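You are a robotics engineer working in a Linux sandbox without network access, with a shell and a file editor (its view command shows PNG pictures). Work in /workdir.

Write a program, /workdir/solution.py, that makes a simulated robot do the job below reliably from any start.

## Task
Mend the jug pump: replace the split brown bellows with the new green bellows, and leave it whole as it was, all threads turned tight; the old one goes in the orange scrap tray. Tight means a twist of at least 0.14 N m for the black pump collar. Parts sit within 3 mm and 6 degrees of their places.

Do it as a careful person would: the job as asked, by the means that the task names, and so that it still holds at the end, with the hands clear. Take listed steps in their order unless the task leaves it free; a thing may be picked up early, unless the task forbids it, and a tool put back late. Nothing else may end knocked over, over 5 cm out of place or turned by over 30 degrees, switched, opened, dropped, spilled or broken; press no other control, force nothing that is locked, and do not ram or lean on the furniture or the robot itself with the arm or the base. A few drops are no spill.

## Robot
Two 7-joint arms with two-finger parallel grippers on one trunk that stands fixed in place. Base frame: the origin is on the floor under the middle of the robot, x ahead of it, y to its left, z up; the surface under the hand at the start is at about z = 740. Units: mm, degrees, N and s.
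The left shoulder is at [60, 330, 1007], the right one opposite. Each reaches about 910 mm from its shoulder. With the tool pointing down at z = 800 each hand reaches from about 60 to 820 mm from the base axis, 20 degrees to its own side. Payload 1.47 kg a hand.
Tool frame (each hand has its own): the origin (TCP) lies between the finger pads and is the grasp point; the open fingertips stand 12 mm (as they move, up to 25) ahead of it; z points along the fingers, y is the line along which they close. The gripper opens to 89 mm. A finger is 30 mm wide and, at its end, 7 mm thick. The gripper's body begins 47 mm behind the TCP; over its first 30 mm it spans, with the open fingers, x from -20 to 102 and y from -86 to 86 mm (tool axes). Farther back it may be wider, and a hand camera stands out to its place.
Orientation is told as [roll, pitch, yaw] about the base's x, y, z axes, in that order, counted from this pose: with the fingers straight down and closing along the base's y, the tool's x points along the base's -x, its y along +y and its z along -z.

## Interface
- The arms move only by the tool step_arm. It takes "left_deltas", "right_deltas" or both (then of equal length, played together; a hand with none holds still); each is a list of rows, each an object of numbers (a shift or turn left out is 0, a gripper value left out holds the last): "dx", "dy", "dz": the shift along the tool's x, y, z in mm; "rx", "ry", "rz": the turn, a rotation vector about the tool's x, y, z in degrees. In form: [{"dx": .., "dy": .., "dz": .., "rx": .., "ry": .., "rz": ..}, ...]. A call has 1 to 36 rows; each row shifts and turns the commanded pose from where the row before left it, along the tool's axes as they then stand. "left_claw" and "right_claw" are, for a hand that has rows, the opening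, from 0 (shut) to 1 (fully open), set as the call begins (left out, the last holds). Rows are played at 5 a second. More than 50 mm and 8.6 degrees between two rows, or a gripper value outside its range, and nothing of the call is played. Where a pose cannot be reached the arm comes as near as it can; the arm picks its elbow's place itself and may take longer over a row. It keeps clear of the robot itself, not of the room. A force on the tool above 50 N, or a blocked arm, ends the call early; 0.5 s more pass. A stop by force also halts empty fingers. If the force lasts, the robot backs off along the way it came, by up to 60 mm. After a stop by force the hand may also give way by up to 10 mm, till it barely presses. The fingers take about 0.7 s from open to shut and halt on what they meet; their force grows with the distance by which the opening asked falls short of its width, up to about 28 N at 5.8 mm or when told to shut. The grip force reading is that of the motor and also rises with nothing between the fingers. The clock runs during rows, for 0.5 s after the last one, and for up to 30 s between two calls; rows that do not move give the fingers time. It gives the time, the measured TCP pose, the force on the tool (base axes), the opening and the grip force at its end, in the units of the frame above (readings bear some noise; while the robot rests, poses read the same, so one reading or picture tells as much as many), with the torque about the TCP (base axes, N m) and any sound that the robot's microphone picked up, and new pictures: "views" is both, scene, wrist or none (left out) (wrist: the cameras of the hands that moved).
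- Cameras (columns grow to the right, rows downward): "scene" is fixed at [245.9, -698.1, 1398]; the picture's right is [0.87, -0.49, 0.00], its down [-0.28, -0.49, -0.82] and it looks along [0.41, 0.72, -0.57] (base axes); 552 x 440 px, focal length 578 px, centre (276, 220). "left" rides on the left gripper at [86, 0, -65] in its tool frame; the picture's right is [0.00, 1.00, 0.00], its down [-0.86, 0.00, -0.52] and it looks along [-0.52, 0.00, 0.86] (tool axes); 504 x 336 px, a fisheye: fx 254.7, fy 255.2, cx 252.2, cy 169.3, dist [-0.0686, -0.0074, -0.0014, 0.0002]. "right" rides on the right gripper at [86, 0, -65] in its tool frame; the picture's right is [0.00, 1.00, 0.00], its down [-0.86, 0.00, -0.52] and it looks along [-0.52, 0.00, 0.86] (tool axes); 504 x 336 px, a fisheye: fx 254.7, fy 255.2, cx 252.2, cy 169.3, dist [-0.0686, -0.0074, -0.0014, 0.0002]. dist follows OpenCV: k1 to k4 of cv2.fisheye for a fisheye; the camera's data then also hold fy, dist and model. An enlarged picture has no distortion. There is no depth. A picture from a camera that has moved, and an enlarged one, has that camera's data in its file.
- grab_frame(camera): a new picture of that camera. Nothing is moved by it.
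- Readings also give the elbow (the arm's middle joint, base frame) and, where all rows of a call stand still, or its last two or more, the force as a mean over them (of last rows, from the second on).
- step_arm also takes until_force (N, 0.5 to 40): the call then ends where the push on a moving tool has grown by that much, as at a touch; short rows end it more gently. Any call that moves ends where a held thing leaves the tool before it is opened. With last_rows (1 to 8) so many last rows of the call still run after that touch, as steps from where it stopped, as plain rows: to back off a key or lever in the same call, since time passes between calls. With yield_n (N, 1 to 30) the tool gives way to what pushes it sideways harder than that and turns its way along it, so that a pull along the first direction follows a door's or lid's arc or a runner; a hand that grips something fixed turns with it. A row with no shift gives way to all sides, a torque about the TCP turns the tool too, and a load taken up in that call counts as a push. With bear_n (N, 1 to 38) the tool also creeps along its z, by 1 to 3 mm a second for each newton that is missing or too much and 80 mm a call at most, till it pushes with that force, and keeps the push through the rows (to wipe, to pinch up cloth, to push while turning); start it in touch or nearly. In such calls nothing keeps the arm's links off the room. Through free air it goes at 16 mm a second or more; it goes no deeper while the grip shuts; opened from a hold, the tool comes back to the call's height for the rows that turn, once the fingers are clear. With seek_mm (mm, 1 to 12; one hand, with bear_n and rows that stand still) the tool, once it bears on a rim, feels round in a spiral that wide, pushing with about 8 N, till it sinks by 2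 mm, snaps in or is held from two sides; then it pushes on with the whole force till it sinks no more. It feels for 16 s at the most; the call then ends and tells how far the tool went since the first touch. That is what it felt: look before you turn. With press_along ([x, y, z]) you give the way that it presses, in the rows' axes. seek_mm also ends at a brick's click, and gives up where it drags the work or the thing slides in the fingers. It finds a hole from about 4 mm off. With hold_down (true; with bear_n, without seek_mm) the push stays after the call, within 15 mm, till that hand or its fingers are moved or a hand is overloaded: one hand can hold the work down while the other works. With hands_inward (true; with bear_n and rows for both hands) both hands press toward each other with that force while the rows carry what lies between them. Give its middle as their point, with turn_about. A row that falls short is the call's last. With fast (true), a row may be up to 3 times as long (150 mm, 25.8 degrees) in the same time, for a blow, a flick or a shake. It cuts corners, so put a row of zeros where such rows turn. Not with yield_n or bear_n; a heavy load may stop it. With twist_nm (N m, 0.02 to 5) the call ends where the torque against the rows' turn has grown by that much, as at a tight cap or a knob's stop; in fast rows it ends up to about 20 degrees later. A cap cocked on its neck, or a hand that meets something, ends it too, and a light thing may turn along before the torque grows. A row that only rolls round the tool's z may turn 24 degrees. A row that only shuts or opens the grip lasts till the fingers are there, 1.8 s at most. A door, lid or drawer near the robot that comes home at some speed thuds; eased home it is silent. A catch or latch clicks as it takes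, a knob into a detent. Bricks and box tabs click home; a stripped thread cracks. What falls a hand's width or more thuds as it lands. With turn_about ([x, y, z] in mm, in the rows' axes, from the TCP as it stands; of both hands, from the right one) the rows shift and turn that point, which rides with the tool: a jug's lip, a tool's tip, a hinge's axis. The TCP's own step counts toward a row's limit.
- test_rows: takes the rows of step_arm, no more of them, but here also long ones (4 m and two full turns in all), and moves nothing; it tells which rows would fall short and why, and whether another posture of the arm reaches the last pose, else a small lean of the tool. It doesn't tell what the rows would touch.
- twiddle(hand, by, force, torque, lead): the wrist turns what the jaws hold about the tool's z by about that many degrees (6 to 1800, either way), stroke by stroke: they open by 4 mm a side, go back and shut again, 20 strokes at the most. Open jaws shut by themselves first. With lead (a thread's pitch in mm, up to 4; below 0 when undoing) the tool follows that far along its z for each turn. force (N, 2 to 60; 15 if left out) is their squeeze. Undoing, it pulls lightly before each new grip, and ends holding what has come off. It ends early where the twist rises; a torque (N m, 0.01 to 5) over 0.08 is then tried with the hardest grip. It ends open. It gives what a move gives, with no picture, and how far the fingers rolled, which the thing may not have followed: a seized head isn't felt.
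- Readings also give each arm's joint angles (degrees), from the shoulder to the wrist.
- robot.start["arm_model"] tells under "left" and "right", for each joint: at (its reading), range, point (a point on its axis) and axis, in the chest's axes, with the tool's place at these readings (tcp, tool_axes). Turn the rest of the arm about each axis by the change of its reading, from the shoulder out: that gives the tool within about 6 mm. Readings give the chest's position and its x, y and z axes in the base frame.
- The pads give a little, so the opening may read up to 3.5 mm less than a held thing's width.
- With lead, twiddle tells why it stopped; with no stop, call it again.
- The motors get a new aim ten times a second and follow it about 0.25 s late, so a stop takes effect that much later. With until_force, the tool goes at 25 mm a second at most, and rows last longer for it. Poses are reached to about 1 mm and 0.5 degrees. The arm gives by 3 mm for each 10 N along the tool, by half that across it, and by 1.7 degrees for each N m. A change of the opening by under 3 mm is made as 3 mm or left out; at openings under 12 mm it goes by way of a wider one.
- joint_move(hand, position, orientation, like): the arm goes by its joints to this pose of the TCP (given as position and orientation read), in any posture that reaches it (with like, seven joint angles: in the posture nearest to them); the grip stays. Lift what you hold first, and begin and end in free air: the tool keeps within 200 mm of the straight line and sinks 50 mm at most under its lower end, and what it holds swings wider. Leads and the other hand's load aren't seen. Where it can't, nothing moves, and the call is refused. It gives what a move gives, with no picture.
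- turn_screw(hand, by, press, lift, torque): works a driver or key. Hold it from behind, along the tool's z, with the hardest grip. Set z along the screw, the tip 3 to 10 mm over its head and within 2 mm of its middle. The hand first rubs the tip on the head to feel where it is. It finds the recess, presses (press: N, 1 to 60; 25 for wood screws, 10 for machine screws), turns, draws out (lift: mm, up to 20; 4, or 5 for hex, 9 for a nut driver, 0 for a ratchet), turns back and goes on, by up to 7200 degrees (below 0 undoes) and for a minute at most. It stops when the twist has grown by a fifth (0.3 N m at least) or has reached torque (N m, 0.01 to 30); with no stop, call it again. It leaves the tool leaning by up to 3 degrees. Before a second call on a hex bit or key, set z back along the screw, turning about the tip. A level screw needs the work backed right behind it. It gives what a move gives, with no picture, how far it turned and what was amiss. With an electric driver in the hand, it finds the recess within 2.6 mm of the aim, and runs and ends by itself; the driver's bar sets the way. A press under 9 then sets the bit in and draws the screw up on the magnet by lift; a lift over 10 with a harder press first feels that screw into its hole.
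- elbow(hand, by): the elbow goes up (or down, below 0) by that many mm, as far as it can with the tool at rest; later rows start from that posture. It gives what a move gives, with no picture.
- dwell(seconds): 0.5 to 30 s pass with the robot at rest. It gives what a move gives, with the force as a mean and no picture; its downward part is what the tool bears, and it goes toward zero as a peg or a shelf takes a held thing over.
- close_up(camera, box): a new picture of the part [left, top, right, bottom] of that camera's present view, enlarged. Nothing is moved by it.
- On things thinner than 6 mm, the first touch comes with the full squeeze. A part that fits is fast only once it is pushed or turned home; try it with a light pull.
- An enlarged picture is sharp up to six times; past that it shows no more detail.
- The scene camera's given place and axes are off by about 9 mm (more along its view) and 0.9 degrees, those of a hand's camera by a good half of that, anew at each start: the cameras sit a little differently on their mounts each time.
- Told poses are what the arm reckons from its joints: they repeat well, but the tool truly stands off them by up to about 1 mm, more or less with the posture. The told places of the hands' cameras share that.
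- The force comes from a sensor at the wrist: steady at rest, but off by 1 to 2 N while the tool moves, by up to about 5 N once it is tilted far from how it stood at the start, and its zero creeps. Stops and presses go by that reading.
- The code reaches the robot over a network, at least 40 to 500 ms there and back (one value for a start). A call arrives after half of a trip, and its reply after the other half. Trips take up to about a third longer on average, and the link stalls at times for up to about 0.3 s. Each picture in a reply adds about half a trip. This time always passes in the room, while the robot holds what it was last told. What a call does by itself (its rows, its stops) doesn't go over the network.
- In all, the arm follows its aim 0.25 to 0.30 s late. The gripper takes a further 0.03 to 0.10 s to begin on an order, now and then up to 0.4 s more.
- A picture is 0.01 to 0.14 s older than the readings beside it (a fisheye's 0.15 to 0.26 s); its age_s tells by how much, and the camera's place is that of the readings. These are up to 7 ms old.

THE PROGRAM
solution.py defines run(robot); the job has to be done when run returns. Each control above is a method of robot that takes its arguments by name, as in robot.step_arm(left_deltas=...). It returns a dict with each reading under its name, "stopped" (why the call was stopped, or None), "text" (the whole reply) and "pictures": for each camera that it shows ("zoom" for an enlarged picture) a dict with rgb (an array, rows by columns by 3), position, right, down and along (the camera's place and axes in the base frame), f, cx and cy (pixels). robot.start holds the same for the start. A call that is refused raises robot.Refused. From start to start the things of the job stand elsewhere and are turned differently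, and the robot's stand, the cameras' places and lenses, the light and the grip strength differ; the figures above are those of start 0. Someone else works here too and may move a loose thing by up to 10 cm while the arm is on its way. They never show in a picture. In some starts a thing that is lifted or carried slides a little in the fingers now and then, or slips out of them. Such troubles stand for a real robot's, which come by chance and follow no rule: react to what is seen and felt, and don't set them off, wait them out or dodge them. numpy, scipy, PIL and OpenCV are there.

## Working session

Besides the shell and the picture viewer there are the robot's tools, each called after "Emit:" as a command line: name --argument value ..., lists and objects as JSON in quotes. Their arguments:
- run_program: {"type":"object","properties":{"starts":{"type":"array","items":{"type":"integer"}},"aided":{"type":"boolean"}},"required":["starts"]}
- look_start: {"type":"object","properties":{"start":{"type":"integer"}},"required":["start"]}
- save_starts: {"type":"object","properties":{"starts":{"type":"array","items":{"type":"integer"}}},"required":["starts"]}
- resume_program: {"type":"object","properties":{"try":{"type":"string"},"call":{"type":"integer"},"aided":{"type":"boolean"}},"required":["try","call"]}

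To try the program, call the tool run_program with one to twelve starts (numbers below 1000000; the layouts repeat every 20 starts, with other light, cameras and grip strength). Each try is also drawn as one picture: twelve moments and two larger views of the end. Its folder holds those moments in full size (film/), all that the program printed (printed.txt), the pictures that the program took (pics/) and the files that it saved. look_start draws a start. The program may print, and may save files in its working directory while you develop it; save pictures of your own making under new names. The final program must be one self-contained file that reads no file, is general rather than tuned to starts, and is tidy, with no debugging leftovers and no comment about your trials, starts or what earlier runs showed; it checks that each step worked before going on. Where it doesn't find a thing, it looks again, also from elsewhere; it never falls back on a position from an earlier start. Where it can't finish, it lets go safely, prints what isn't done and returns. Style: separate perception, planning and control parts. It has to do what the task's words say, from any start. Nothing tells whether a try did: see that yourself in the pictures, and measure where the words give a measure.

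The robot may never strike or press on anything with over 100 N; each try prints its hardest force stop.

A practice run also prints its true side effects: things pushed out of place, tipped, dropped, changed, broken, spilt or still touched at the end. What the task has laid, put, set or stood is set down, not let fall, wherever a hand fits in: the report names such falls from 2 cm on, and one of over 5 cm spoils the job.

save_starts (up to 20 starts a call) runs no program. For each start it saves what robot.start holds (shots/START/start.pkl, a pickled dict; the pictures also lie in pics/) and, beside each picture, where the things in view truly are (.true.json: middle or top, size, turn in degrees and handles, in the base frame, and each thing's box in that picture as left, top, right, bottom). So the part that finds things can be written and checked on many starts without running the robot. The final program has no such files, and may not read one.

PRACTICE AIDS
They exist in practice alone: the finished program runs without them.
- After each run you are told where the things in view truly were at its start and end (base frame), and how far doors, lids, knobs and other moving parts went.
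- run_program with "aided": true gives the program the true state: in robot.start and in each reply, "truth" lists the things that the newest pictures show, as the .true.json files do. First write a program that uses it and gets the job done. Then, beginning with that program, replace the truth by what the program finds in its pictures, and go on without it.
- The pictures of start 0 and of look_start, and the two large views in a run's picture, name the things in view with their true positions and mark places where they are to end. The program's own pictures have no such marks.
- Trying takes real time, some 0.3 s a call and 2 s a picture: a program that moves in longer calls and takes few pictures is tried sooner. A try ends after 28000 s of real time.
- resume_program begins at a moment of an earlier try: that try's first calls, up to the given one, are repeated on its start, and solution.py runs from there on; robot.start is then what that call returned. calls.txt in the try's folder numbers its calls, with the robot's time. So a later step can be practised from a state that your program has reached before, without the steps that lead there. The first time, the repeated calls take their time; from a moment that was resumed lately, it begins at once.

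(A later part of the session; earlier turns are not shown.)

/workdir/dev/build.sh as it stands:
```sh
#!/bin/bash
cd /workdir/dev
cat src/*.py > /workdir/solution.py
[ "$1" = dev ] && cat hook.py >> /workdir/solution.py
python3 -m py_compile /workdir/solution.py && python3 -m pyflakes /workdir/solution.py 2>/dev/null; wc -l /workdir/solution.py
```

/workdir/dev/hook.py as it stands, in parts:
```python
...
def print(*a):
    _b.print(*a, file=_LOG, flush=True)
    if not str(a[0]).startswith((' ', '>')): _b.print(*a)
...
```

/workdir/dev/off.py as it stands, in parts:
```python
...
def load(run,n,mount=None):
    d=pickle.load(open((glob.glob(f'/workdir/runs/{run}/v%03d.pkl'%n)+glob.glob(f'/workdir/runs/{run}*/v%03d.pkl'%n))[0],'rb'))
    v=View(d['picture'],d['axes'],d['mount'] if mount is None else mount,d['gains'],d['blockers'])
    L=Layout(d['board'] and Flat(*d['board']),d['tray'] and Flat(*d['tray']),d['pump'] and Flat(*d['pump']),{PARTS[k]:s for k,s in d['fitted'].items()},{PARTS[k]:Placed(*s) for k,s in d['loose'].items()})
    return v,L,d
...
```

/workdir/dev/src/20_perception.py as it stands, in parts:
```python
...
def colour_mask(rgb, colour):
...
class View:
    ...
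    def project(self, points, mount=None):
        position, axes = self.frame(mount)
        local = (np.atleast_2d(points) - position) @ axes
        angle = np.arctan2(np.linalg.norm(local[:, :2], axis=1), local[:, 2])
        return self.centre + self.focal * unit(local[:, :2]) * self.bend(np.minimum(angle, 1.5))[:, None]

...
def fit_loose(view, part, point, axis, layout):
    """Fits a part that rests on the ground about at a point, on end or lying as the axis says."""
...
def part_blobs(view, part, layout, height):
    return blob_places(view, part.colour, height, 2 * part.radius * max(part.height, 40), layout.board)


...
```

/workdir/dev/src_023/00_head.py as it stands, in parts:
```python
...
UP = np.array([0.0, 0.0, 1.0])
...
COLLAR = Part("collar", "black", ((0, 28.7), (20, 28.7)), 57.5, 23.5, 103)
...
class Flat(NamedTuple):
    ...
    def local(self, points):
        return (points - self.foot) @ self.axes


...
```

View /workdir/runs/024_start122/film.png

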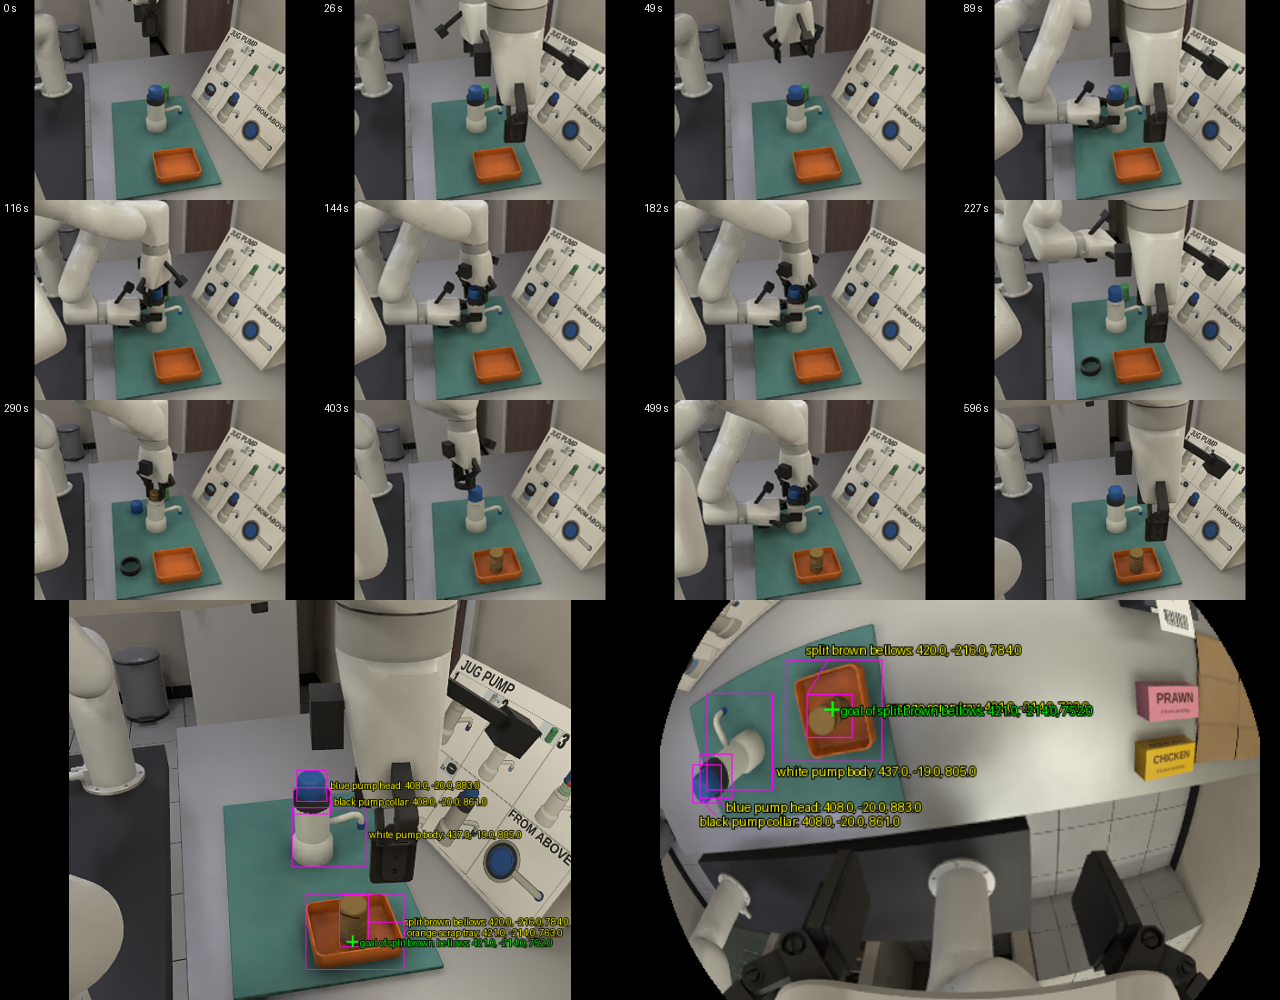

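```bash
cd /workdir; cp -r dev/src dev/src_024; cp solution.py dev/solution_024.py; ls runs/024_start122 runs/024_start122/film; ls runs/024_start122/pics | head -5; ls runs/024_start122/pics | wc -l; head -c 900 runs/024_start122/calls.txt; echo; tail -n 25 runs/024_start122/calls.txt | cut -c1-200
```

```text
runs/024_start122:
calls.txt
film
film.png
pics
printed.txt
solution.py

runs/024_start122/film:
00_0s.png
01_26s.png
02_49s.png
03_89s.png
04_116s.png
05_144s.png
06_182s.png
07_227s.png
08_290s.png
09_403s.png
10_499s.png
11_596s.png
000_left.json
000_left.png
000_right.json
000_right.png
000_scene.json
78
1 1.1 s step_arm
2 2.3 s step_arm
3 3.8 s joint_move
4 5.2 s joint_move
5 6.5 s joint_move
6 7.9 s joint_move
7 9.3 s joint_move
8 10.6 s joint_move
9 12.0 s joint_move
10 13.4 s joint_move
11 14.7 s joint_move
12 16.1 s joint_move
13 17.5 s joint_move
14 18.8 s joint_move
15 25.5 s step_arm
16 26.6 s step_arm
17 29.7 s step_arm
18 30.8 s step_arm
19 34.4 s step_arm
20 35.5 s step_arm
21 38.6 s step_arm
22 39.7 s step_arm
23 44.1 s step_arm
24 49.1 s step_arm
25 50.2 s step_arm
26 53.4 s step_arm
27 54.5 s step_arm
28 58.0 s step_arm
29 59.1 s step_arm
30 62.2 s step_arm
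31 63.3 s step_arm
32 70.7 s step_arm
33 73.6 s joint_move
34 75.0 s joint_move
35 76.4 s joint_move
36 77.9 s joint_move
37 79.3 s joint_move
38 80.8 s joint_move
39 82.8 s step_arm
40 83.9 s step_arm
41 86.0 s step_arm
42 87.1 s step_arm
43 89.0 s step_arm
44 90.1 s step_arm
45 91.8 s step_arm
46 97.0 s step_arm
47 98.
307 549.2 s step_arm
308 550.5 s step_arm
309 552.2 s step_arm
310 553.3 s step_arm
311 555.0 s step_arm
312 556.0 s step_arm
313 556.9 s step_arm
314 558.2 s step_arm
315 560.0 s step_arm
316 561.4 s step_arm
317 562.5 s step_arm
318 565.4 s step_arm
319 566.9 s step_arm
320 568.2 s step_arm
321 571.5 s step_arm
322 573.0 s joint_move
323 574.4 s joint_move
324 575.8 s joint_move
325 577.2 s joint_move
326 578.6 s joint_move
327 581.9 s joint_move
328 587.0 s step_arm
329 588.1 s step_arm
330 589.4 s step_arm
331 595.5 s step_arm
```

```bash
cd /workdir; python3 - <<'E'
import glob,cv2,numpy as np
ims=[]
for d in sorted(glob.glob('runs/024_start*')):
    im=cv2.imread(sorted(glob.glob(d+'/film/*.png'))[-1]); im=cv2.resize(im,(420,335),interpolation=cv2.INTER_AREA)
    cv2.putText(im,d[-3:],(5,22),0,.7,(0,255,255),2); ims.append(im)
cv2.imwrite('pics/ends024.png',np.vstack([np.hstack(ims[i:i+4]) for i in range(0,12,4)]))
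E
cat dev/mkf.sh; cat dev/hook_fault.py; cmp solution.py dev/solution_024.py && echo saved
```

```text
#!/bin/bash
cd /workdir/dev; ./build.sh dev; python3 - "$1" <<'P'
import sys
open('/workdir/solution.py','a').write(open('/workdir/dev/hook_fault.py').read().replace('__FAULTS__',sys.argv[1]))
P
python3 -m py_compile /workdir/solution.py

# ---------------- DEV FAULTS ----------------
_PUMPS = {0: (583, -64), 1: (366, 48), 2: (409, -18), 3: (404, -41), 4: (473, 68), 5: (354, -28), 6: (382, 50), 7: (357, 21), 8: (420, -78), 9: (332, -150),
          10: (542, 59), 11: (415, 88), 12: (378, 155), 13: (430, 150), 14: (408, 124), 15: (307, 62), 16: (341, 19), 17: (378, 108), 18: (361, -126), 19: (427, -163)}
_FAULTS = __FAULTS__
_DONE = []
def _due(cell, hand, to):
    if not _DONE: _DONE.append(min(_PUMPS, key=lambda k: apart(_PUMPS[k], cell.studied)))
    for fault in _FAULTS.get(_DONE[0], ()):
        if fault not in _DONE and fault[:2] == (hand.part.name[:3], to):
            _DONE.append(fault); return fault
def _drop(hand, fault):
    print('FAULT', fault, _f(hand.point))
    hand.play([STILL], **{f'{hand.name}_claw': 0.9}); hand.shut(); hand.check_load()
_follow = Cell.follow
def follow(self, hand, goal):
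    if hand.part and self.layout.pump:
        fault = _due(self, hand, 'pump' if apart(goal.point, self.layout.pump.foot) < 45 else 'away')
        if fault:
            way = self.planner.route(hand.aim, goal, hand.bulk_at, self.others(hand))
            hand.go(way[0]); hand.go(way[0].toward(way[1], fault[2])); _drop(hand, fault)
    _follow(self, hand, goal)
Cell.follow = follow
_lower = Porter.lower
def lower(self, hand, pose, depth, place):
    fault = place == "pump" and _due(self.cell, hand, 'lower')
    if fault:
        hand.go(pose.shifted(UP * (depth + HOVER - 8))); hand.go(pose.shifted(UP * fault[2]), step=5); _drop(hand, fault)
    _lower(self, hand, pose, depth, place)
Porter.lower = lower
_lift = Porter.lift
def lift(self, hand, part, placed):
    _lift(self, hand, part, placed)
    fault = _due(self.cell, hand, 'lift')
    if fault: _drop(hand, fault)
Porter.lift = lift
saved
```

View /workdir/pics/ends024.png

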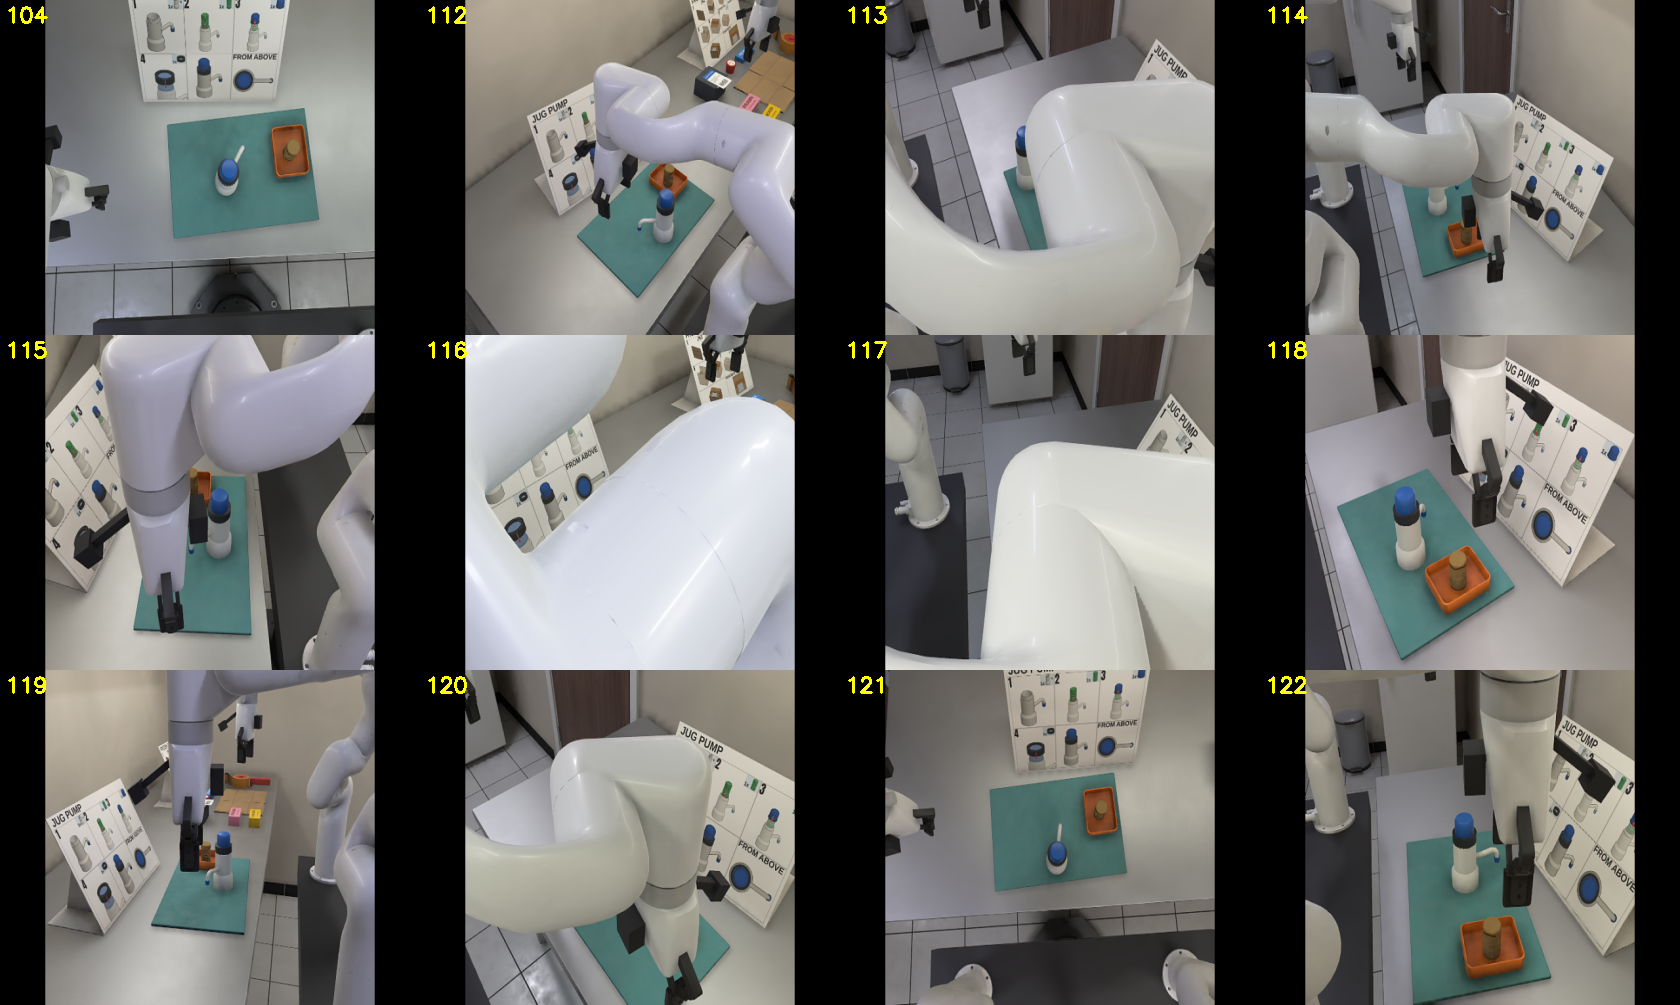

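```bash
cd /workdir; ls runs/024_start116/pics/*.png | xargs -n1 basename | tr '\n' ' '; python3 - <<'E'
import glob,cv2,numpy as np,json,re
rows=[]
for d in sorted(glob.glob('runs/024_start*')):
    fs=[f for f in sorted(glob.glob(d+'/pics/*.png')) if 'scene' not in f]
    def green(f):
        h=cv2.cvtColor(cv2.imread(f)[60:300,170:335],cv2.COLOR_BGR2HSV)
        return ((h[...,0]>47)&(h[...,0]<72)&(h[...,1]>90)).sum()
    g=[green(f) for f in fs]
    held=int(np.argmax(g)); last_held=max(i for i in range(len(fs)) if g[i]>0.6*g[held])
    ims=[]
    for f in (fs[last_held+1],fs[-1]):
        im=cv2.resize(cv2.imread(f),(420,280),interpolation=cv2.INTER_AREA)
        cv2.putText(im,d[-3:]+' '+f.split('/')[-1][:3],(5,20),0,.6,(0,255,255),2); ims.append(im)
    rows.append(np.hstack(ims))
cv2.imwrite('pics/wrist024.png',np.vstack([np.hstack(rows[i:i+2]) for i in range(0,12,2)]))
E
```

```text
000_left.png 000_right.png 000_scene.png 001_left.png 002_right.png 020_left.png 023_left.png 025_left.png 028_left.png 033_right.png 035_right.png 038_right.png 041_right.png 054_right.png 057_right.png 063_left.png 148_left.png 156_left.png 171_left.png 182_left.png 189_left.png 193_left.png 204_left.png 212_left.png 216_left.png 226_left.png 233_left.png 237_left.png 247_left.png 255_left.png 258_left.png 269_left.png 277_left.png 287_right.png 290_right.png 295_left.png 368_left.png 382_left.png 383_left.png 
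```

View /workdir/pics/wrist024.png

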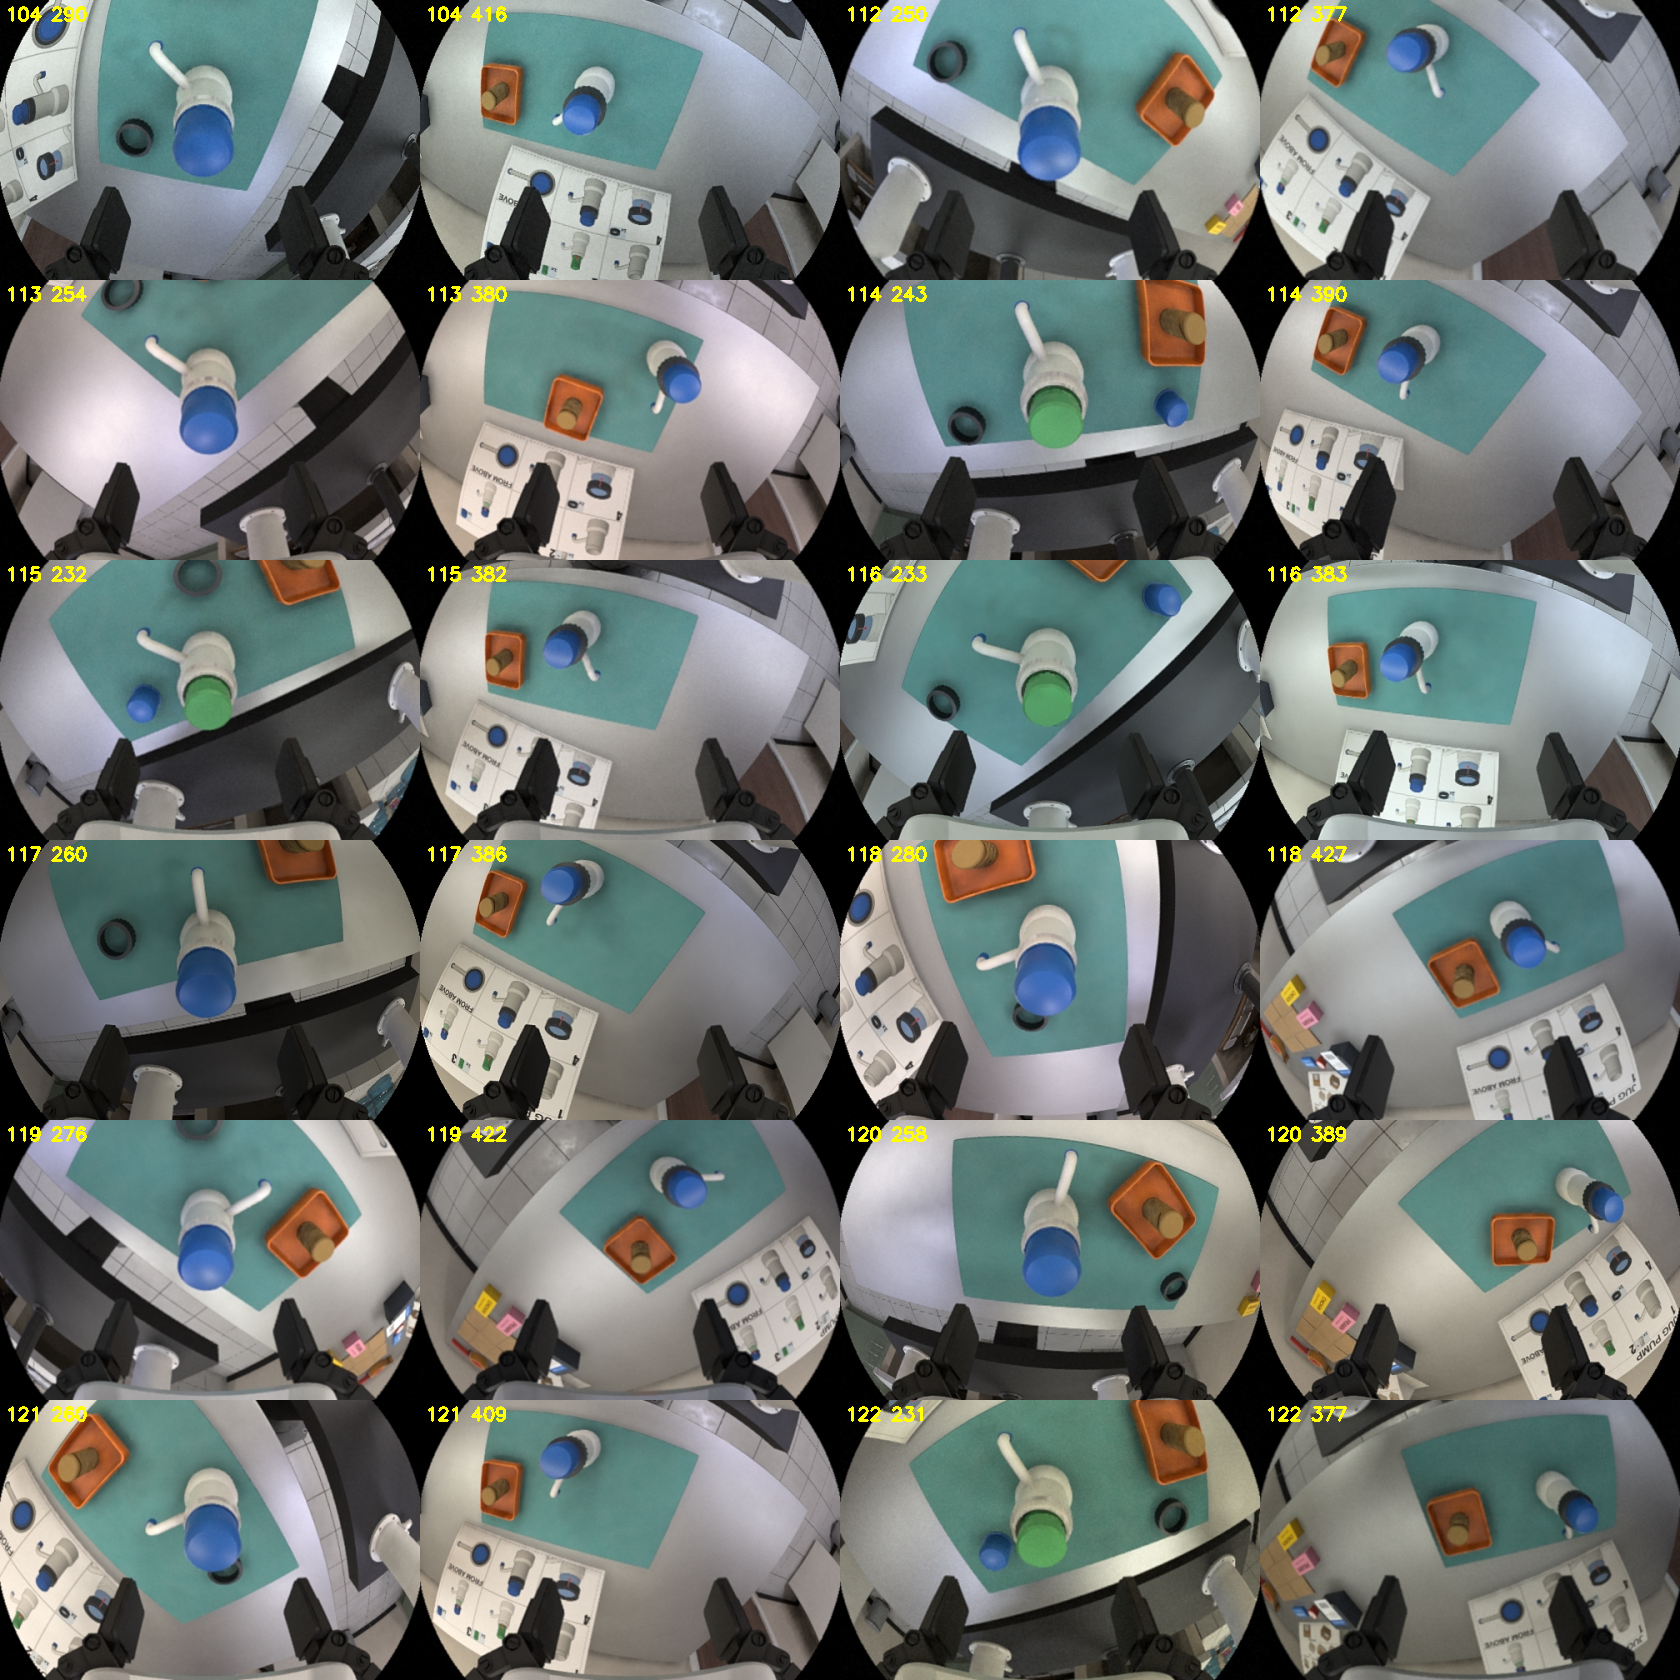

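```bash
cd /workdir/dev; ./mkf.sh "{6:[('col','pump',1.0)],10:[('col','pump',0.6)],11:[('new','pump',0.5)],13:[('new','pump',0.3)],15:[('old','away',0.4)],3:[('hea','pump',0.5)],7:[('old','lift',0)],9:[('col','lift',0)]}"
```

```text
1974 /workdir/solution.py
```

Emit:
run_program --starts '[6,10,11,13,15,3,7,9]' --aided true

```text
start 6: the program ran to its end; ended at 1996 s after 853 calls; force stops 0; side effects: none; picture: runs/025_start6/film.png
truly, at the start (base frame, mm): white pump body middle [409.0, 63.0, 805.0], turned -65.0 degrees; new green bellows middle [520.0, -21.0, 780.0], turned 64.0 degrees; blue pump head middle [382.0, 50.0, 883.0], turned -65.0 degrees; black pump collar middle [382.0, 50.0, 861.0], turned -65.0 degrees; orange scrap tray top [486.0, -142.0, 752.0], turned -91.0 degrees; orange scrap tray middle [486.0, -142.0, 763.0], turned -91.0 degrees; teal drying board middle [458.0, 8.0, 744.0], turned -91.0 degrees
truly, at the end (base frame, mm): white pump body middle [408.0, 62.0, 805.0], turned -65.0 degrees; blue pump head middle [382.0, 50.0, 883.0], turned -65.0 degrees; black pump collar middle [247.0, 117.0, 750.0], turned 127.0 degrees; split brown bellows middle [484.0, -142.0, 784.0], turned -92.0 degrees; orange scrap tray top [486.0, -142.0, 752.0], turned -91.0 degrees; orange scrap tray middle [486.0, -142.0, 763.0], turned -91.0 degrees
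FAULT ('col', 'pump', 1.0) [343.3 61.5 961.9]
Setback: the collar slipped out of the fingers.
Stopped, as the collar isn't to be seen. Not done: bring the collar to the pump; screw the collar tight.

start 10: the program ran to its end; ended at 657 s after 370 calls; force stops 0; side effects: none; picture: runs/025_start10/film.png
truly, at the start (base frame, mm): white pump body middle [572.0, 60.0, 805.0], turned -88.0 degrees; new green bellows middle [585.0, 159.0, 780.0], turned -77.0 degrees; blue pump head middle [542.0, 59.0, 883.0], turned -88.0 degrees; black pump collar middle [542.0, 59.0, 861.0], turned -88.0 degrees; orange scrap tray top [508.0, -74.0, 752.0], turned -84.0 degrees; orange scrap tray middle [508.0, -74.0, 763.0], turned -84.0 degrees; teal drying board middle [498.0, -5.0, 744.0], turned -90.0 degrees
truly, at the end (base frame, mm): white pump body middle [572.0, 60.0, 805.0], turned -88.0 degrees; blue pump head middle [544.0, 60.0, 883.0], turned -85.0 degrees; black pump collar middle [543.0, 59.0, 861.0], turned 48.0 degrees; split brown bellows middle [508.0, -72.0, 784.0], turned -121.0 degrees; orange scrap tray top [509.0, -74.0, 752.0], turned -84.0 degrees
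FAULT ('col', 'pump', 0.6) [466.7 116.6 961.5]
Setback: the collar slipped out of the fingers.
The pump is mended, and the old bellows is in the tray.

start 11: the program ran to its end; ended at 616 s after 362 calls; force stops 0; side effects: none; picture: runs/025_start11/film.png
truly, at the start (base frame, mm): white pump body middle [438.0, 107.0, 805.0], turned -50.0 degrees; new green bellows middle [535.0, 294.0, 780.0], turned -133.0 degrees; blue pump head middle [415.0, 88.0, 883.0], turned -50.0 degrees; black pump collar middle [415.0, 88.0, 861.0], turned -50.0 degrees; orange scrap tray top [468.0, -43.0, 752.0], turned -87.0 degrees; orange scrap tray middle [468.0, -43.0, 763.0], turned -87.0 degrees; teal drying board middle [429.0, 105.0, 744.0], turned -87.0 degrees; jug pump leaflet middle [718.0, 8.0, 873.0], turned -95.0 degrees
truly, at the end (base frame, mm): white pump body middle [437.0, 108.0, 805.0], turned -49.0 degrees; blue pump head middle [415.0, 89.0, 883.0], turned -49.0 degrees; black pump collar middle [415.0, 89.0, 861.0], turned 39.0 degrees; split brown bellows middle [466.0, -42.0, 784.0], turned -78.0 degrees; orange scrap tray top [468.0, -43.0, 752.0], turned -87.0 degrees; teal drying board middle [429.0, 105.0, 744.0], turned -87.0 degrees
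FAULT ('new', 'pump', 0.5) [457.8 201.6 950.2]
Setback: the new bellows slipped out of the fingers.
The pump is mended, and the old bellows is in the tray.

start 13: the program ran to its end; ended at 671 s after 358 calls; force stops 0; side effects: none; picture: runs/025_start13/film.png
truly, at the start (base frame, mm): white pump body middle [459.0, 152.0, 805.0], turned -86.0 degrees; new green bellows middle [474.0, -53.0, 780.0], turned 73.0 degrees; blue pump head middle [430.0, 150.0, 883.0], turned -86.0 degrees; black pump collar middle [430.0, 150.0, 861.0], turned -86.0 degrees; orange scrap tray top [577.0, 9.0, 752.0], turned -95.0 degrees; teal drying board middle [505.0, -11.0, 744.0], turned -90.0 degrees
truly, at the end (base frame, mm): white pump body middle [459.0, 153.0, 805.0], turned -86.0 degrees; blue pump head middle [430.0, 151.0, 883.0], turned -63.0 degrees; black pump collar middle [430.0, 151.0, 861.0], turned 86.0 degrees; split brown bellows middle [576.0, 12.0, 784.0], turned -131.0 degrees; orange scrap tray top [577.0, 9.0, 752.0], turned -95.0 degrees
FAULT ('new', 'pump', 0.3) [488.9 -3.6 960.0]
Setback: the new bellows slipped out of the fingers.
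The pump is mended, and the old bellows is in the tray.

start 15: the program ran to its end; ended at 548 s after 297 calls; force stops 0; side effects: pump worn was dropped, not set down; picture: runs/025_start15/film.png
truly, at the start (base frame, mm): white pump body middle [332.0, 77.0, 805.0], turned -59.0 degrees; new green bellows middle [386.0, 254.0, 780.0], turned 11.0 degrees; blue pump head middle [307.0, 62.0, 883.0], turned -59.0 degrees; black pump collar middle [307.0, 62.0, 861.0], turned -59.0 degrees; orange scrap tray top [389.0, -107.0, 752.0], turned -92.0 degrees; orange scrap tray middle [389.0, -107.0, 763.0], turned -92.0 degrees; teal drying board middle [364.0, 44.0, 744.0], turned -92.0 degrees; jug pump leaflet middle [678.0, -50.0, 873.0], turned -106.0 degrees
truly, at the end (base frame, mm): white pump body middle [331.0, 77.0, 805.0], turned -58.0 degrees; new green bellows middle [386.0, 254.0, 780.0], turned 11.0 degrees; blue pump head middle [444.0, 43.0, 768.0], turned -48.0 degrees; black pump collar middle [301.0, 199.0, 758.0], turned -52.0 degrees; split brown bellows middle [301.0, -39.0, 767.0], turned -49.0 degrees; orange scrap tray top [389.0, -107.0, 752.0], turned -92.0 degrees; orange scrap tray middle [389.0, -107.0, 763.0], turned -92.0 degrees
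FAULT ('old', 'away', 0.4) [340.9 -4.8 958.7]
Setback: the old bellows slipped out of the fingers.
Setback: no hand has room to take the old bellows.
Setback: no hand has room to take the old bellows.
Setback: no hand has room to take the old bellows.
Setback: no hand has room to take the old bellows.
Setback: no hand has room to take the old bellows.
Setback: no hand has room to take the old bellows.
Setback: no hand has room to take the old bellows.
Setback: no hand has room to take the old bellows.
Setback: no hand has room to take the old bellows.
Setback: no hand has room to take the old bellows.
Setback: no hand has room to take the old bellows.
Setback: no hand has room to take the old bellows.
Setback: no hand has room to take the old bellows.
Setback: no hand has room to take the old bellows.
Setback: no hand has room to take the old bellows.
Stopped, as it has been tried too often. Not done: bring the old bellows to the tray; bring the new bellows to the pump; bring the head to the pump; bring the collar to the pump; screw the collar tight.

start 3: the program ran to its end; ended at 474 s after 241 calls; force stops 0; side effects: pump head on the floor; picture: runs/025_start3/film.png
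truly, at the start (base frame, mm): white pump body middle [428.0, -24.0, 805.0], turned -56.0 degrees; new green bellows middle [444.0, 115.0, 780.0], turned -38.0 degrees; blue pump head middle [404.0, -41.0, 883.0], turned -56.0 degrees; black pump collar middle [404.0, -41.0, 861.0], turned -56.0 degrees; orange scrap tray top [494.0, -165.0, 752.0], turned -95.0 degrees; orange scrap tray middle [494.0, -165.0, 763.0], turned -95.0 degrees; teal drying board middle [476.0, -13.0, 744.0], turned -95.0 degrees
truly, at the end (base frame, mm): white pump body middle [428.0, -25.0, 805.0], turned -56.0 degrees; new green bellows middle [403.0, -42.0, 855.0], turned -40.0 degrees; black pump collar middle [543.0, -43.0, 758.0], turned -80.0 degrees; split brown bellows middle [493.0, -165.0, 784.0], turned -36.0 degrees; orange scrap tray top [494.0, -165.0, 752.0], turned -95.0 degrees; orange scrap tray middle [494.0, -165.0, 763.0], turned -95.0 degrees
FAULT ('hea', 'pump', 0.5) [379.6 -5.9 952.6]
Setback: the head slipped out of the fingers.
Stopped, as the head isn't to be seen. Not done: bring the head to the pump; bring the collar to the pump; screw the collar tight.

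start 7: the program ran to its end; ended at 622 s after 353 calls; force stops 0; side effects: none; picture: runs/025_start7/film.png
truly, at the start (base frame, mm): white pump body middle [382.0, 35.0, 805.0], turned -62.0 degrees; new green bellows middle [421.0, 198.0, 780.0], turned 164.0 degrees; blue pump head middle [357.0, 21.0, 883.0], turned -62.0 degrees; black pump collar middle [357.0, 21.0, 861.0], turned -62.0 degrees; orange scrap tray top [480.0, -107.0, 752.0], turned -87.0 degrees; orange scrap tray middle [480.0, -107.0, 763.0], turned -87.0 degrees; teal drying board middle [441.0, 41.0, 744.0], turned -87.0 degrees
truly, at the end (base frame, mm): white pump body middle [382.0, 34.0, 805.0], turned -62.0 degrees; blue pump head middle [356.0, 21.0, 883.0], turned -162.0 degrees; black pump collar middle [356.0, 21.0, 861.0], turned -51.0 degrees; split brown bellows middle [477.0, -107.0, 784.0], turned -76.0 degrees; orange scrap tray top [480.0, -107.0, 752.0], turned -87.0 degrees; orange scrap tray middle [480.0, -107.0, 763.0], turned -87.0 degrees
FAULT ('old', 'lift', 0) [357.0 22.0 954.1]
Setback: the old bellows slipped out of the fingers.
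The pump is mended, and the old bellows is in the tray.

start 9: the program ran to its end; ended at 699 s after 439 calls; force stops 0; side effects: none; picture: runs/025_start9/film.png
truly, at the start (base frame, mm): white pump body middle [360.0, -143.0, 805.0], turned -76.0 degrees; new green bellows middle [421.0, 43.0, 780.0], turned 52.0 degrees; blue pump head middle [332.0, -150.0, 883.0], turned -76.0 degrees; black pump collar middle [332.0, -150.0, 861.0], turned -76.0 degrees; orange scrap tray top [443.0, -285.0, 752.0], turned -88.0 degrees; jug pump leaflet middle [706.0, -37.0, 873.0], turned -96.0 degrees; teal drying board middle [408.0, -136.0, 744.0], turned -88.0 degrees; orange scrap tray middle [443.0, -285.0, 763.0], turned -88.0 degrees
truly, at the end (base frame, mm): white pump body middle [357.0, -133.0, 805.0], turned -68.0 degrees; blue pump head middle [330.0, -144.0, 883.0], turned -43.0 degrees; black pump collar middle [330.0, -144.0, 861.0], turned -8.0 degrees; split brown bellows middle [442.0, -286.0, 784.0], turned -35.0 degrees; orange scrap tray top [443.0, -285.0, 752.0], turned -88.0 degrees; orange scrap tray middle [443.0, -285.0, 763.0], turned -88.0 degrees; teal drying board middle [408.0, -136.0, 744.0], turned -88.0 degrees
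FAULT ('col', 'lift', 0) [331.4 -148.9 949.1]
Setback: the collar slipped out of the fingers.
The pump is mended, and the old bellows is in the tray.
```

```bash
cd /workdir/runs/025_start6; n=$(grep -n FAULT log.txt | head -1 | cut -d: -f1); tail -n +$n log.txt | cut -c1-210 | head -70; echo ...; tail -n 22 log.txt | cut -c1-210; wc -l log.txt
```

```text
FAULT ('col', 'pump', 1.0) [343.3 61.5 961.9]
Setback: the collar slipped out of the fingers.
> search collar c237 t 375.1
   pick_out v29 collar False true ([247.0, 117.0, 750.0], 180)
   pick_out v30 collar False true ([247.0, 117.0, 750.0], 180)
   pick_out v31 collar False true ([247.0, 117.0, 750.0], 180)
   pick_out v32 collar False true ([247.0, 117.0, 750.0], 180)
   pick_out v33 collar False true ([247.0, 117.0, 750.0], 180)
   pick_out v34 collar False true ([247.0, 117.0, 750.0], 180)
   pick_out v35 collar ('board', '[248.5 113.8 750.0]', '[-0.0 0.0 1.0]') true ([247.0, 117.0, 750.0], 180)
> examine collar c254 t 419.7
  look 36 c258 r [248.6 113.3 835.0] 225/-0 pump [1.0 -0.3] col [-0.0 -1.0 0.0] 0 0.1s
> search collar c258 t 430.8
   pick_out v36 collar False true ([247.0, 117.0, 750.0], 180)
   pick_out v37 collar False true ([247.0, 117.0, 750.0], 180)
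   pick_out v38 collar False true ([247.0, 117.0, 750.0], 180)
   pick_out v39 collar False true ([247.0, 117.0, 750.0], 180)
   pick_out v40 collar False true ([247.0, 117.0, 750.0], 180)
   pick_out v41 collar False true ([247.0, 117.0, 750.0], 180)
   pick_out v42 collar False true ([247.0, 117.0, 750.0], 180)
   pick_out v43 collar False true ([247.0, 117.0, 750.0], 180)
   pick_out v44 collar ('board', '[256.8 105.8 768.2]', '[0.6 -0.8 0.1]') true ([247.0, 117.0, 750.0], 180)
> take collar pump c278 t 486.2
> examine collar c278 t 486.2
  look 45 c280 r [256.0 106.4 853.8] 39/0 pump [0.7 -0.4] 0.2s
> search collar c280 t 491.3
   pick_out v45 collar False true ([247.0, 117.0, 750.0], 180)
   pick_out v46 collar False true ([247.0, 117.0, 750.0], 180)
   pick_out v47 collar False true ([247.0, 117.0, 750.0], 180)
   pick_out v48 collar False true ([247.0, 117.0, 750.0], 180)
   pick_out v49 collar False true ([247.0, 117.0, 750.0], 180)
   pick_out v50 collar False true ([247.0, 117.0, 750.0], 180)
   pick_out v51 collar False true ([247.0, 117.0, 750.0], 180)
   pick_out v52 collar False true ([247.0, 117.0, 750.0], 180)
   pick_out v53 collar ('board', '[256.9 105.3 768.2]', '[0.7 -0.7 0.2]') true ([247.0, 117.0, 750.0], 180)
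  look 54 c304 r [256.6 106.5 831.1] 132/-0 pump [1.5 -1.3] 0.2s
> search collar c304 t 557.7
   pick_out v54 collar False true ([247.0, 117.0, 750.0], 180)
   pick_out v55 collar False true ([247.0, 117.0, 750.0], 180)
   pick_out v56 collar False true ([247.0, 117.0, 750.0], 180)
   pick_out v57 collar False true ([247.0, 117.0, 750.0], 180)
   pick_out v58 collar False true ([247.0, 117.0, 750.0], 180)
   pick_out v59 collar False true ([247.0, 117.0, 750.0], 180)
   pick_out v60 collar False true ([247.0, 117.0, 750.0], 180)
   pick_out v61 collar False true ([247.0, 117.0, 750.0], 180)
   pick_out v62 collar ('board', '[257.6 104.5 768.2]', '[0.6 -0.8 0.2]') true ([247.0, 117.0, 750.0], 180)
> take collar pump c325 t 613.1
> examine collar c325 t 613.1
  look 63 c327 r [258.9 104.9 853.5] 40/-0 pump [1.0 -0.6] 0.1s
> search collar c327 t 618.6
   pick_out v63 collar False true ([247.0, 117.0, 750.0], 180)
   pick_out v64 collar False true ([247.0, 117.0, 750.0], 180)
   pick_out v65 collar False true ([247.0, 117.0, 750.0], 180)
   pick_out v66 collar False true ([247.0, 117.0, 750.0], 180)
   pick_out v67 collar False true ([247.0, 117.0, 750.0], 180)
   pick_out v68 collar False true ([247.0, 117.0, 750.0], 180)
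   pick_out v69 collar False true ([247.0, 117.0, 750.0], 180)
   pick_out v70 collar False true ([247.0, 117.0, 750.0], 180)
   pick_out v71 collar ('board', '[257.5 105.1 768.2]', '[0.6 -0.8 0.2]') true ([247.0, 117.0, 750.0], 180)
  look 72 c351 r [257.1 104.8 830.6] 130/0 pump [1.2 -0.9] 0.1s
> search collar c351 t 682.4
   pick_out v72 collar False true ([247.0, 117.0, 750.0], 180)
   pick_out v73 collar False true ([247.0, 117.0, 750.0], 180)
   pick_out v74 collar False true ([247.0, 117.0, 750.0], 180)
   pick_out v75 collar False true ([247.0, 117.0, 750.0], 180)
   pick_out v76 collar False true ([247.0, 117.0, 750.0], 180)
   pick_out v77 collar False true ([247.0, 117.0, 750.0], 180)
   pick_out v78 collar False true ([247.0, 117.0, 750.0], 180)
   pick_out v79 collar False true ([247.0, 117.0, 750.0], 180)
   pick_out v80 collar ('board', '[257.4 104.7 768.4]', '[0.6 -0.7 0.2]') true ([247.0, 117.0, 750.0], 180)
...
> search collar c803 t 1869.0
   pick_out v242 collar False true ([247.0, 117.0, 750.0], 180)
   pick_out v243 collar False true ([247.0, 117.0, 750.0], 180)
   pick_out v244 collar False true ([247.0, 117.0, 750.0], 180)
   pick_out v245 collar False true ([247.0, 117.0, 750.0], 180)
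   pick_out v246 collar False true ([247.0, 117.0, 750.0], 180)
   pick_out v247 collar False true ([247.0, 117.0, 750.0], 180)
   pick_out v248 collar False true ([247.0, 117.0, 750.0], 180)
   pick_out v249 collar False true ([247.0, 117.0, 750.0], 180)
   pick_out v250 collar ('board', '[257.5 104.8 768.5]', '[0.7 -0.7 0.2]') true ([247.0, 117.0, 750.0], 180)
  look 251 c827 r [257.3 104.1 830.5] 133/-0 pump [0.4 -0.1] 0.1s
> search collar c827 t 1933.5
   pick_out v251 collar False true ([247.0, 117.0, 750.0], 180)
   pick_out v252 collar False true ([247.0, 117.0, 750.0], 180)
   pick_out v253 collar False true ([247.0, 117.0, 750.0], 180)
   pick_out v254 collar False true ([247.0, 117.0, 750.0], 180)
   pick_out v255 collar False true ([247.0, 117.0, 750.0], 180)
   pick_out v256 collar False true ([247.0, 117.0, 750.0], 180)
   pick_out v257 collar False true ([247.0, 117.0, 750.0], 180)
   pick_out v258 collar False true ([247.0, 117.0, 750.0], 180)
   pick_out v259 collar False true ([247.0, 117.0, 750.0], 180)
Stopped, as the collar isn't to be seen. Not done: bring the collar to the pump; screw the collar tight.
372 log.txt
```

```bash
cd /workdir/runs/025_start15; n=$(grep -n FAULT log.txt | head -1 | cut -d: -f1); tail -n +$n log.txt | cut -c1-210 | head -22; ls v*.pkl | tail -1
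```

```text
FAULT ('old', 'away', 0.4) [340.9 -4.8 958.7]
   c167 l [340.7 -5.1 958.7] F [0.1 -0.3 -0.2] Tz 0.0 w 80.4  | heard: thud
Setback: the old bellows slipped out of the fingers.
> search old bellows c172 t 290.7
   pick_out v20 old bellows ('board', '[300.1 -40.6 765.3]', '[-0.8 -0.6 0.1]') true ([301.0, -39.0, 767.0], 90)
> examine old bellows c174 t 296.2
  look 21 c176 l [300.0 -40.9 850.6] -51/0 pump [0.7 0.1] hea [0.5 -1.3 -1.0] 0 old [-0.5 -0.2 -0.8] 90 0.1s
> search old bellows c176 t 302.1
   pick_out v21 old bellows ('board', '[300.6 -39.2 766.2]', '[-0.8 -0.7 -0.0]') true ([301.0, -39.0, 767.0], 90)
> take old bellows tray c176 t 302.1
> examine old bellows c176 t 302.1
  look 22 c178 l [300.9 -39.8 852.1] -79/0 pump [1.0 0.0] hea [0.8 -1.3 -1.0] 0 old [-0.1 -0.3 -0.6] 91 0.1s
> search old bellows c178 t 305.8
   pick_out v22 old bellows ('board', '[300.9 -39.2 766.2]', '[-0.8 -0.7 -0.0]') true ([301.0, -39.0, 767.0], 90)
> search old bellows c178 t 305.8
   pick_out v23 old bellows ('board', '[300.0 -40.0 766.1]', '[-0.8 -0.6 0.1]') true ([301.0, -39.0, 767.0], 90)
Setback: no hand has room to take the old bellows.
> take old bellows tray c184 t 316.1
> examine old bellows c184 t 316.1
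  look 24 c186 l [299.8 -40.2 851.3] -51/0 pump [0.7 0.2] hea [0.5 -1.6 -1.0] 0 old [-0.4 -0.2 -1.1] 90 0.1s
> search old bellows c186 t 321.3
   pick_out v24 old bellows ('board', '[300.5 -39.1 765.8]', '[-0.8 -0.7 -0.0]') true ([301.0, -39.0, 767.0], 90)
v051.pkl
```

```bash
cd /workdir/dev; cat > t11.py <<'E'
exec(open('off.py').read())
ims=[]
for run,n in (('025_start6',29),('025_start6',35),('025_start6',36),('025_start6',44),('025_start6',45),('025_start15',21)):
    v,L,d=load(run,n); c=np.array([247,117,750.])
    im=np.ascontiguousarray(np.clip(v.rgb*255*1.2,0,255).astype('u1')[...,::-1])
    m=colour_mask(v.rgb,'black'); im2=im.copy(); im2[m]=(0,0,255)
    ims.append(np.vstack([im,im2]))
    print(n,v.project(c),L.board.local(c),[(p,round(s)) for p,s in part_blobs(v,COLLAR,L,10)], '%.2f'%fit_loose(v,COLLAR,c,UP,L).support)
cv2.imwrite('/workdir/pics/c6.png',np.vstack([np.hstack(ims[:3]),np.hstack(ims[3:])]))
E
python3 t11.py
```

```text
29 [[283.1   2.7]] [-207.5  105.9   10. ] [] 1.00
35 [[316.  169.2]] [-207.5  105.9   10. ] [(array([248.2, 110.7,   0. ]), -57)] 0.73
36 [[258.5 164.4]] [-207.5  105.9   10. ] [] 0.64
44 [[315.4 168.6]] [-207.5  105.9   10. ] [(array([249.6, 110.6,   0. ]), -57)] 0.76
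45 [[232. 151.]] [-207.5  105.9   10. ] [(array([376.6,  71.2,   0. ]), 10)] 0.34
21 [[198.3 279.8]] [-124.1   67.3   10. ] [(array([310.5, -50.6,   0. ]), 40)] 0.00
```

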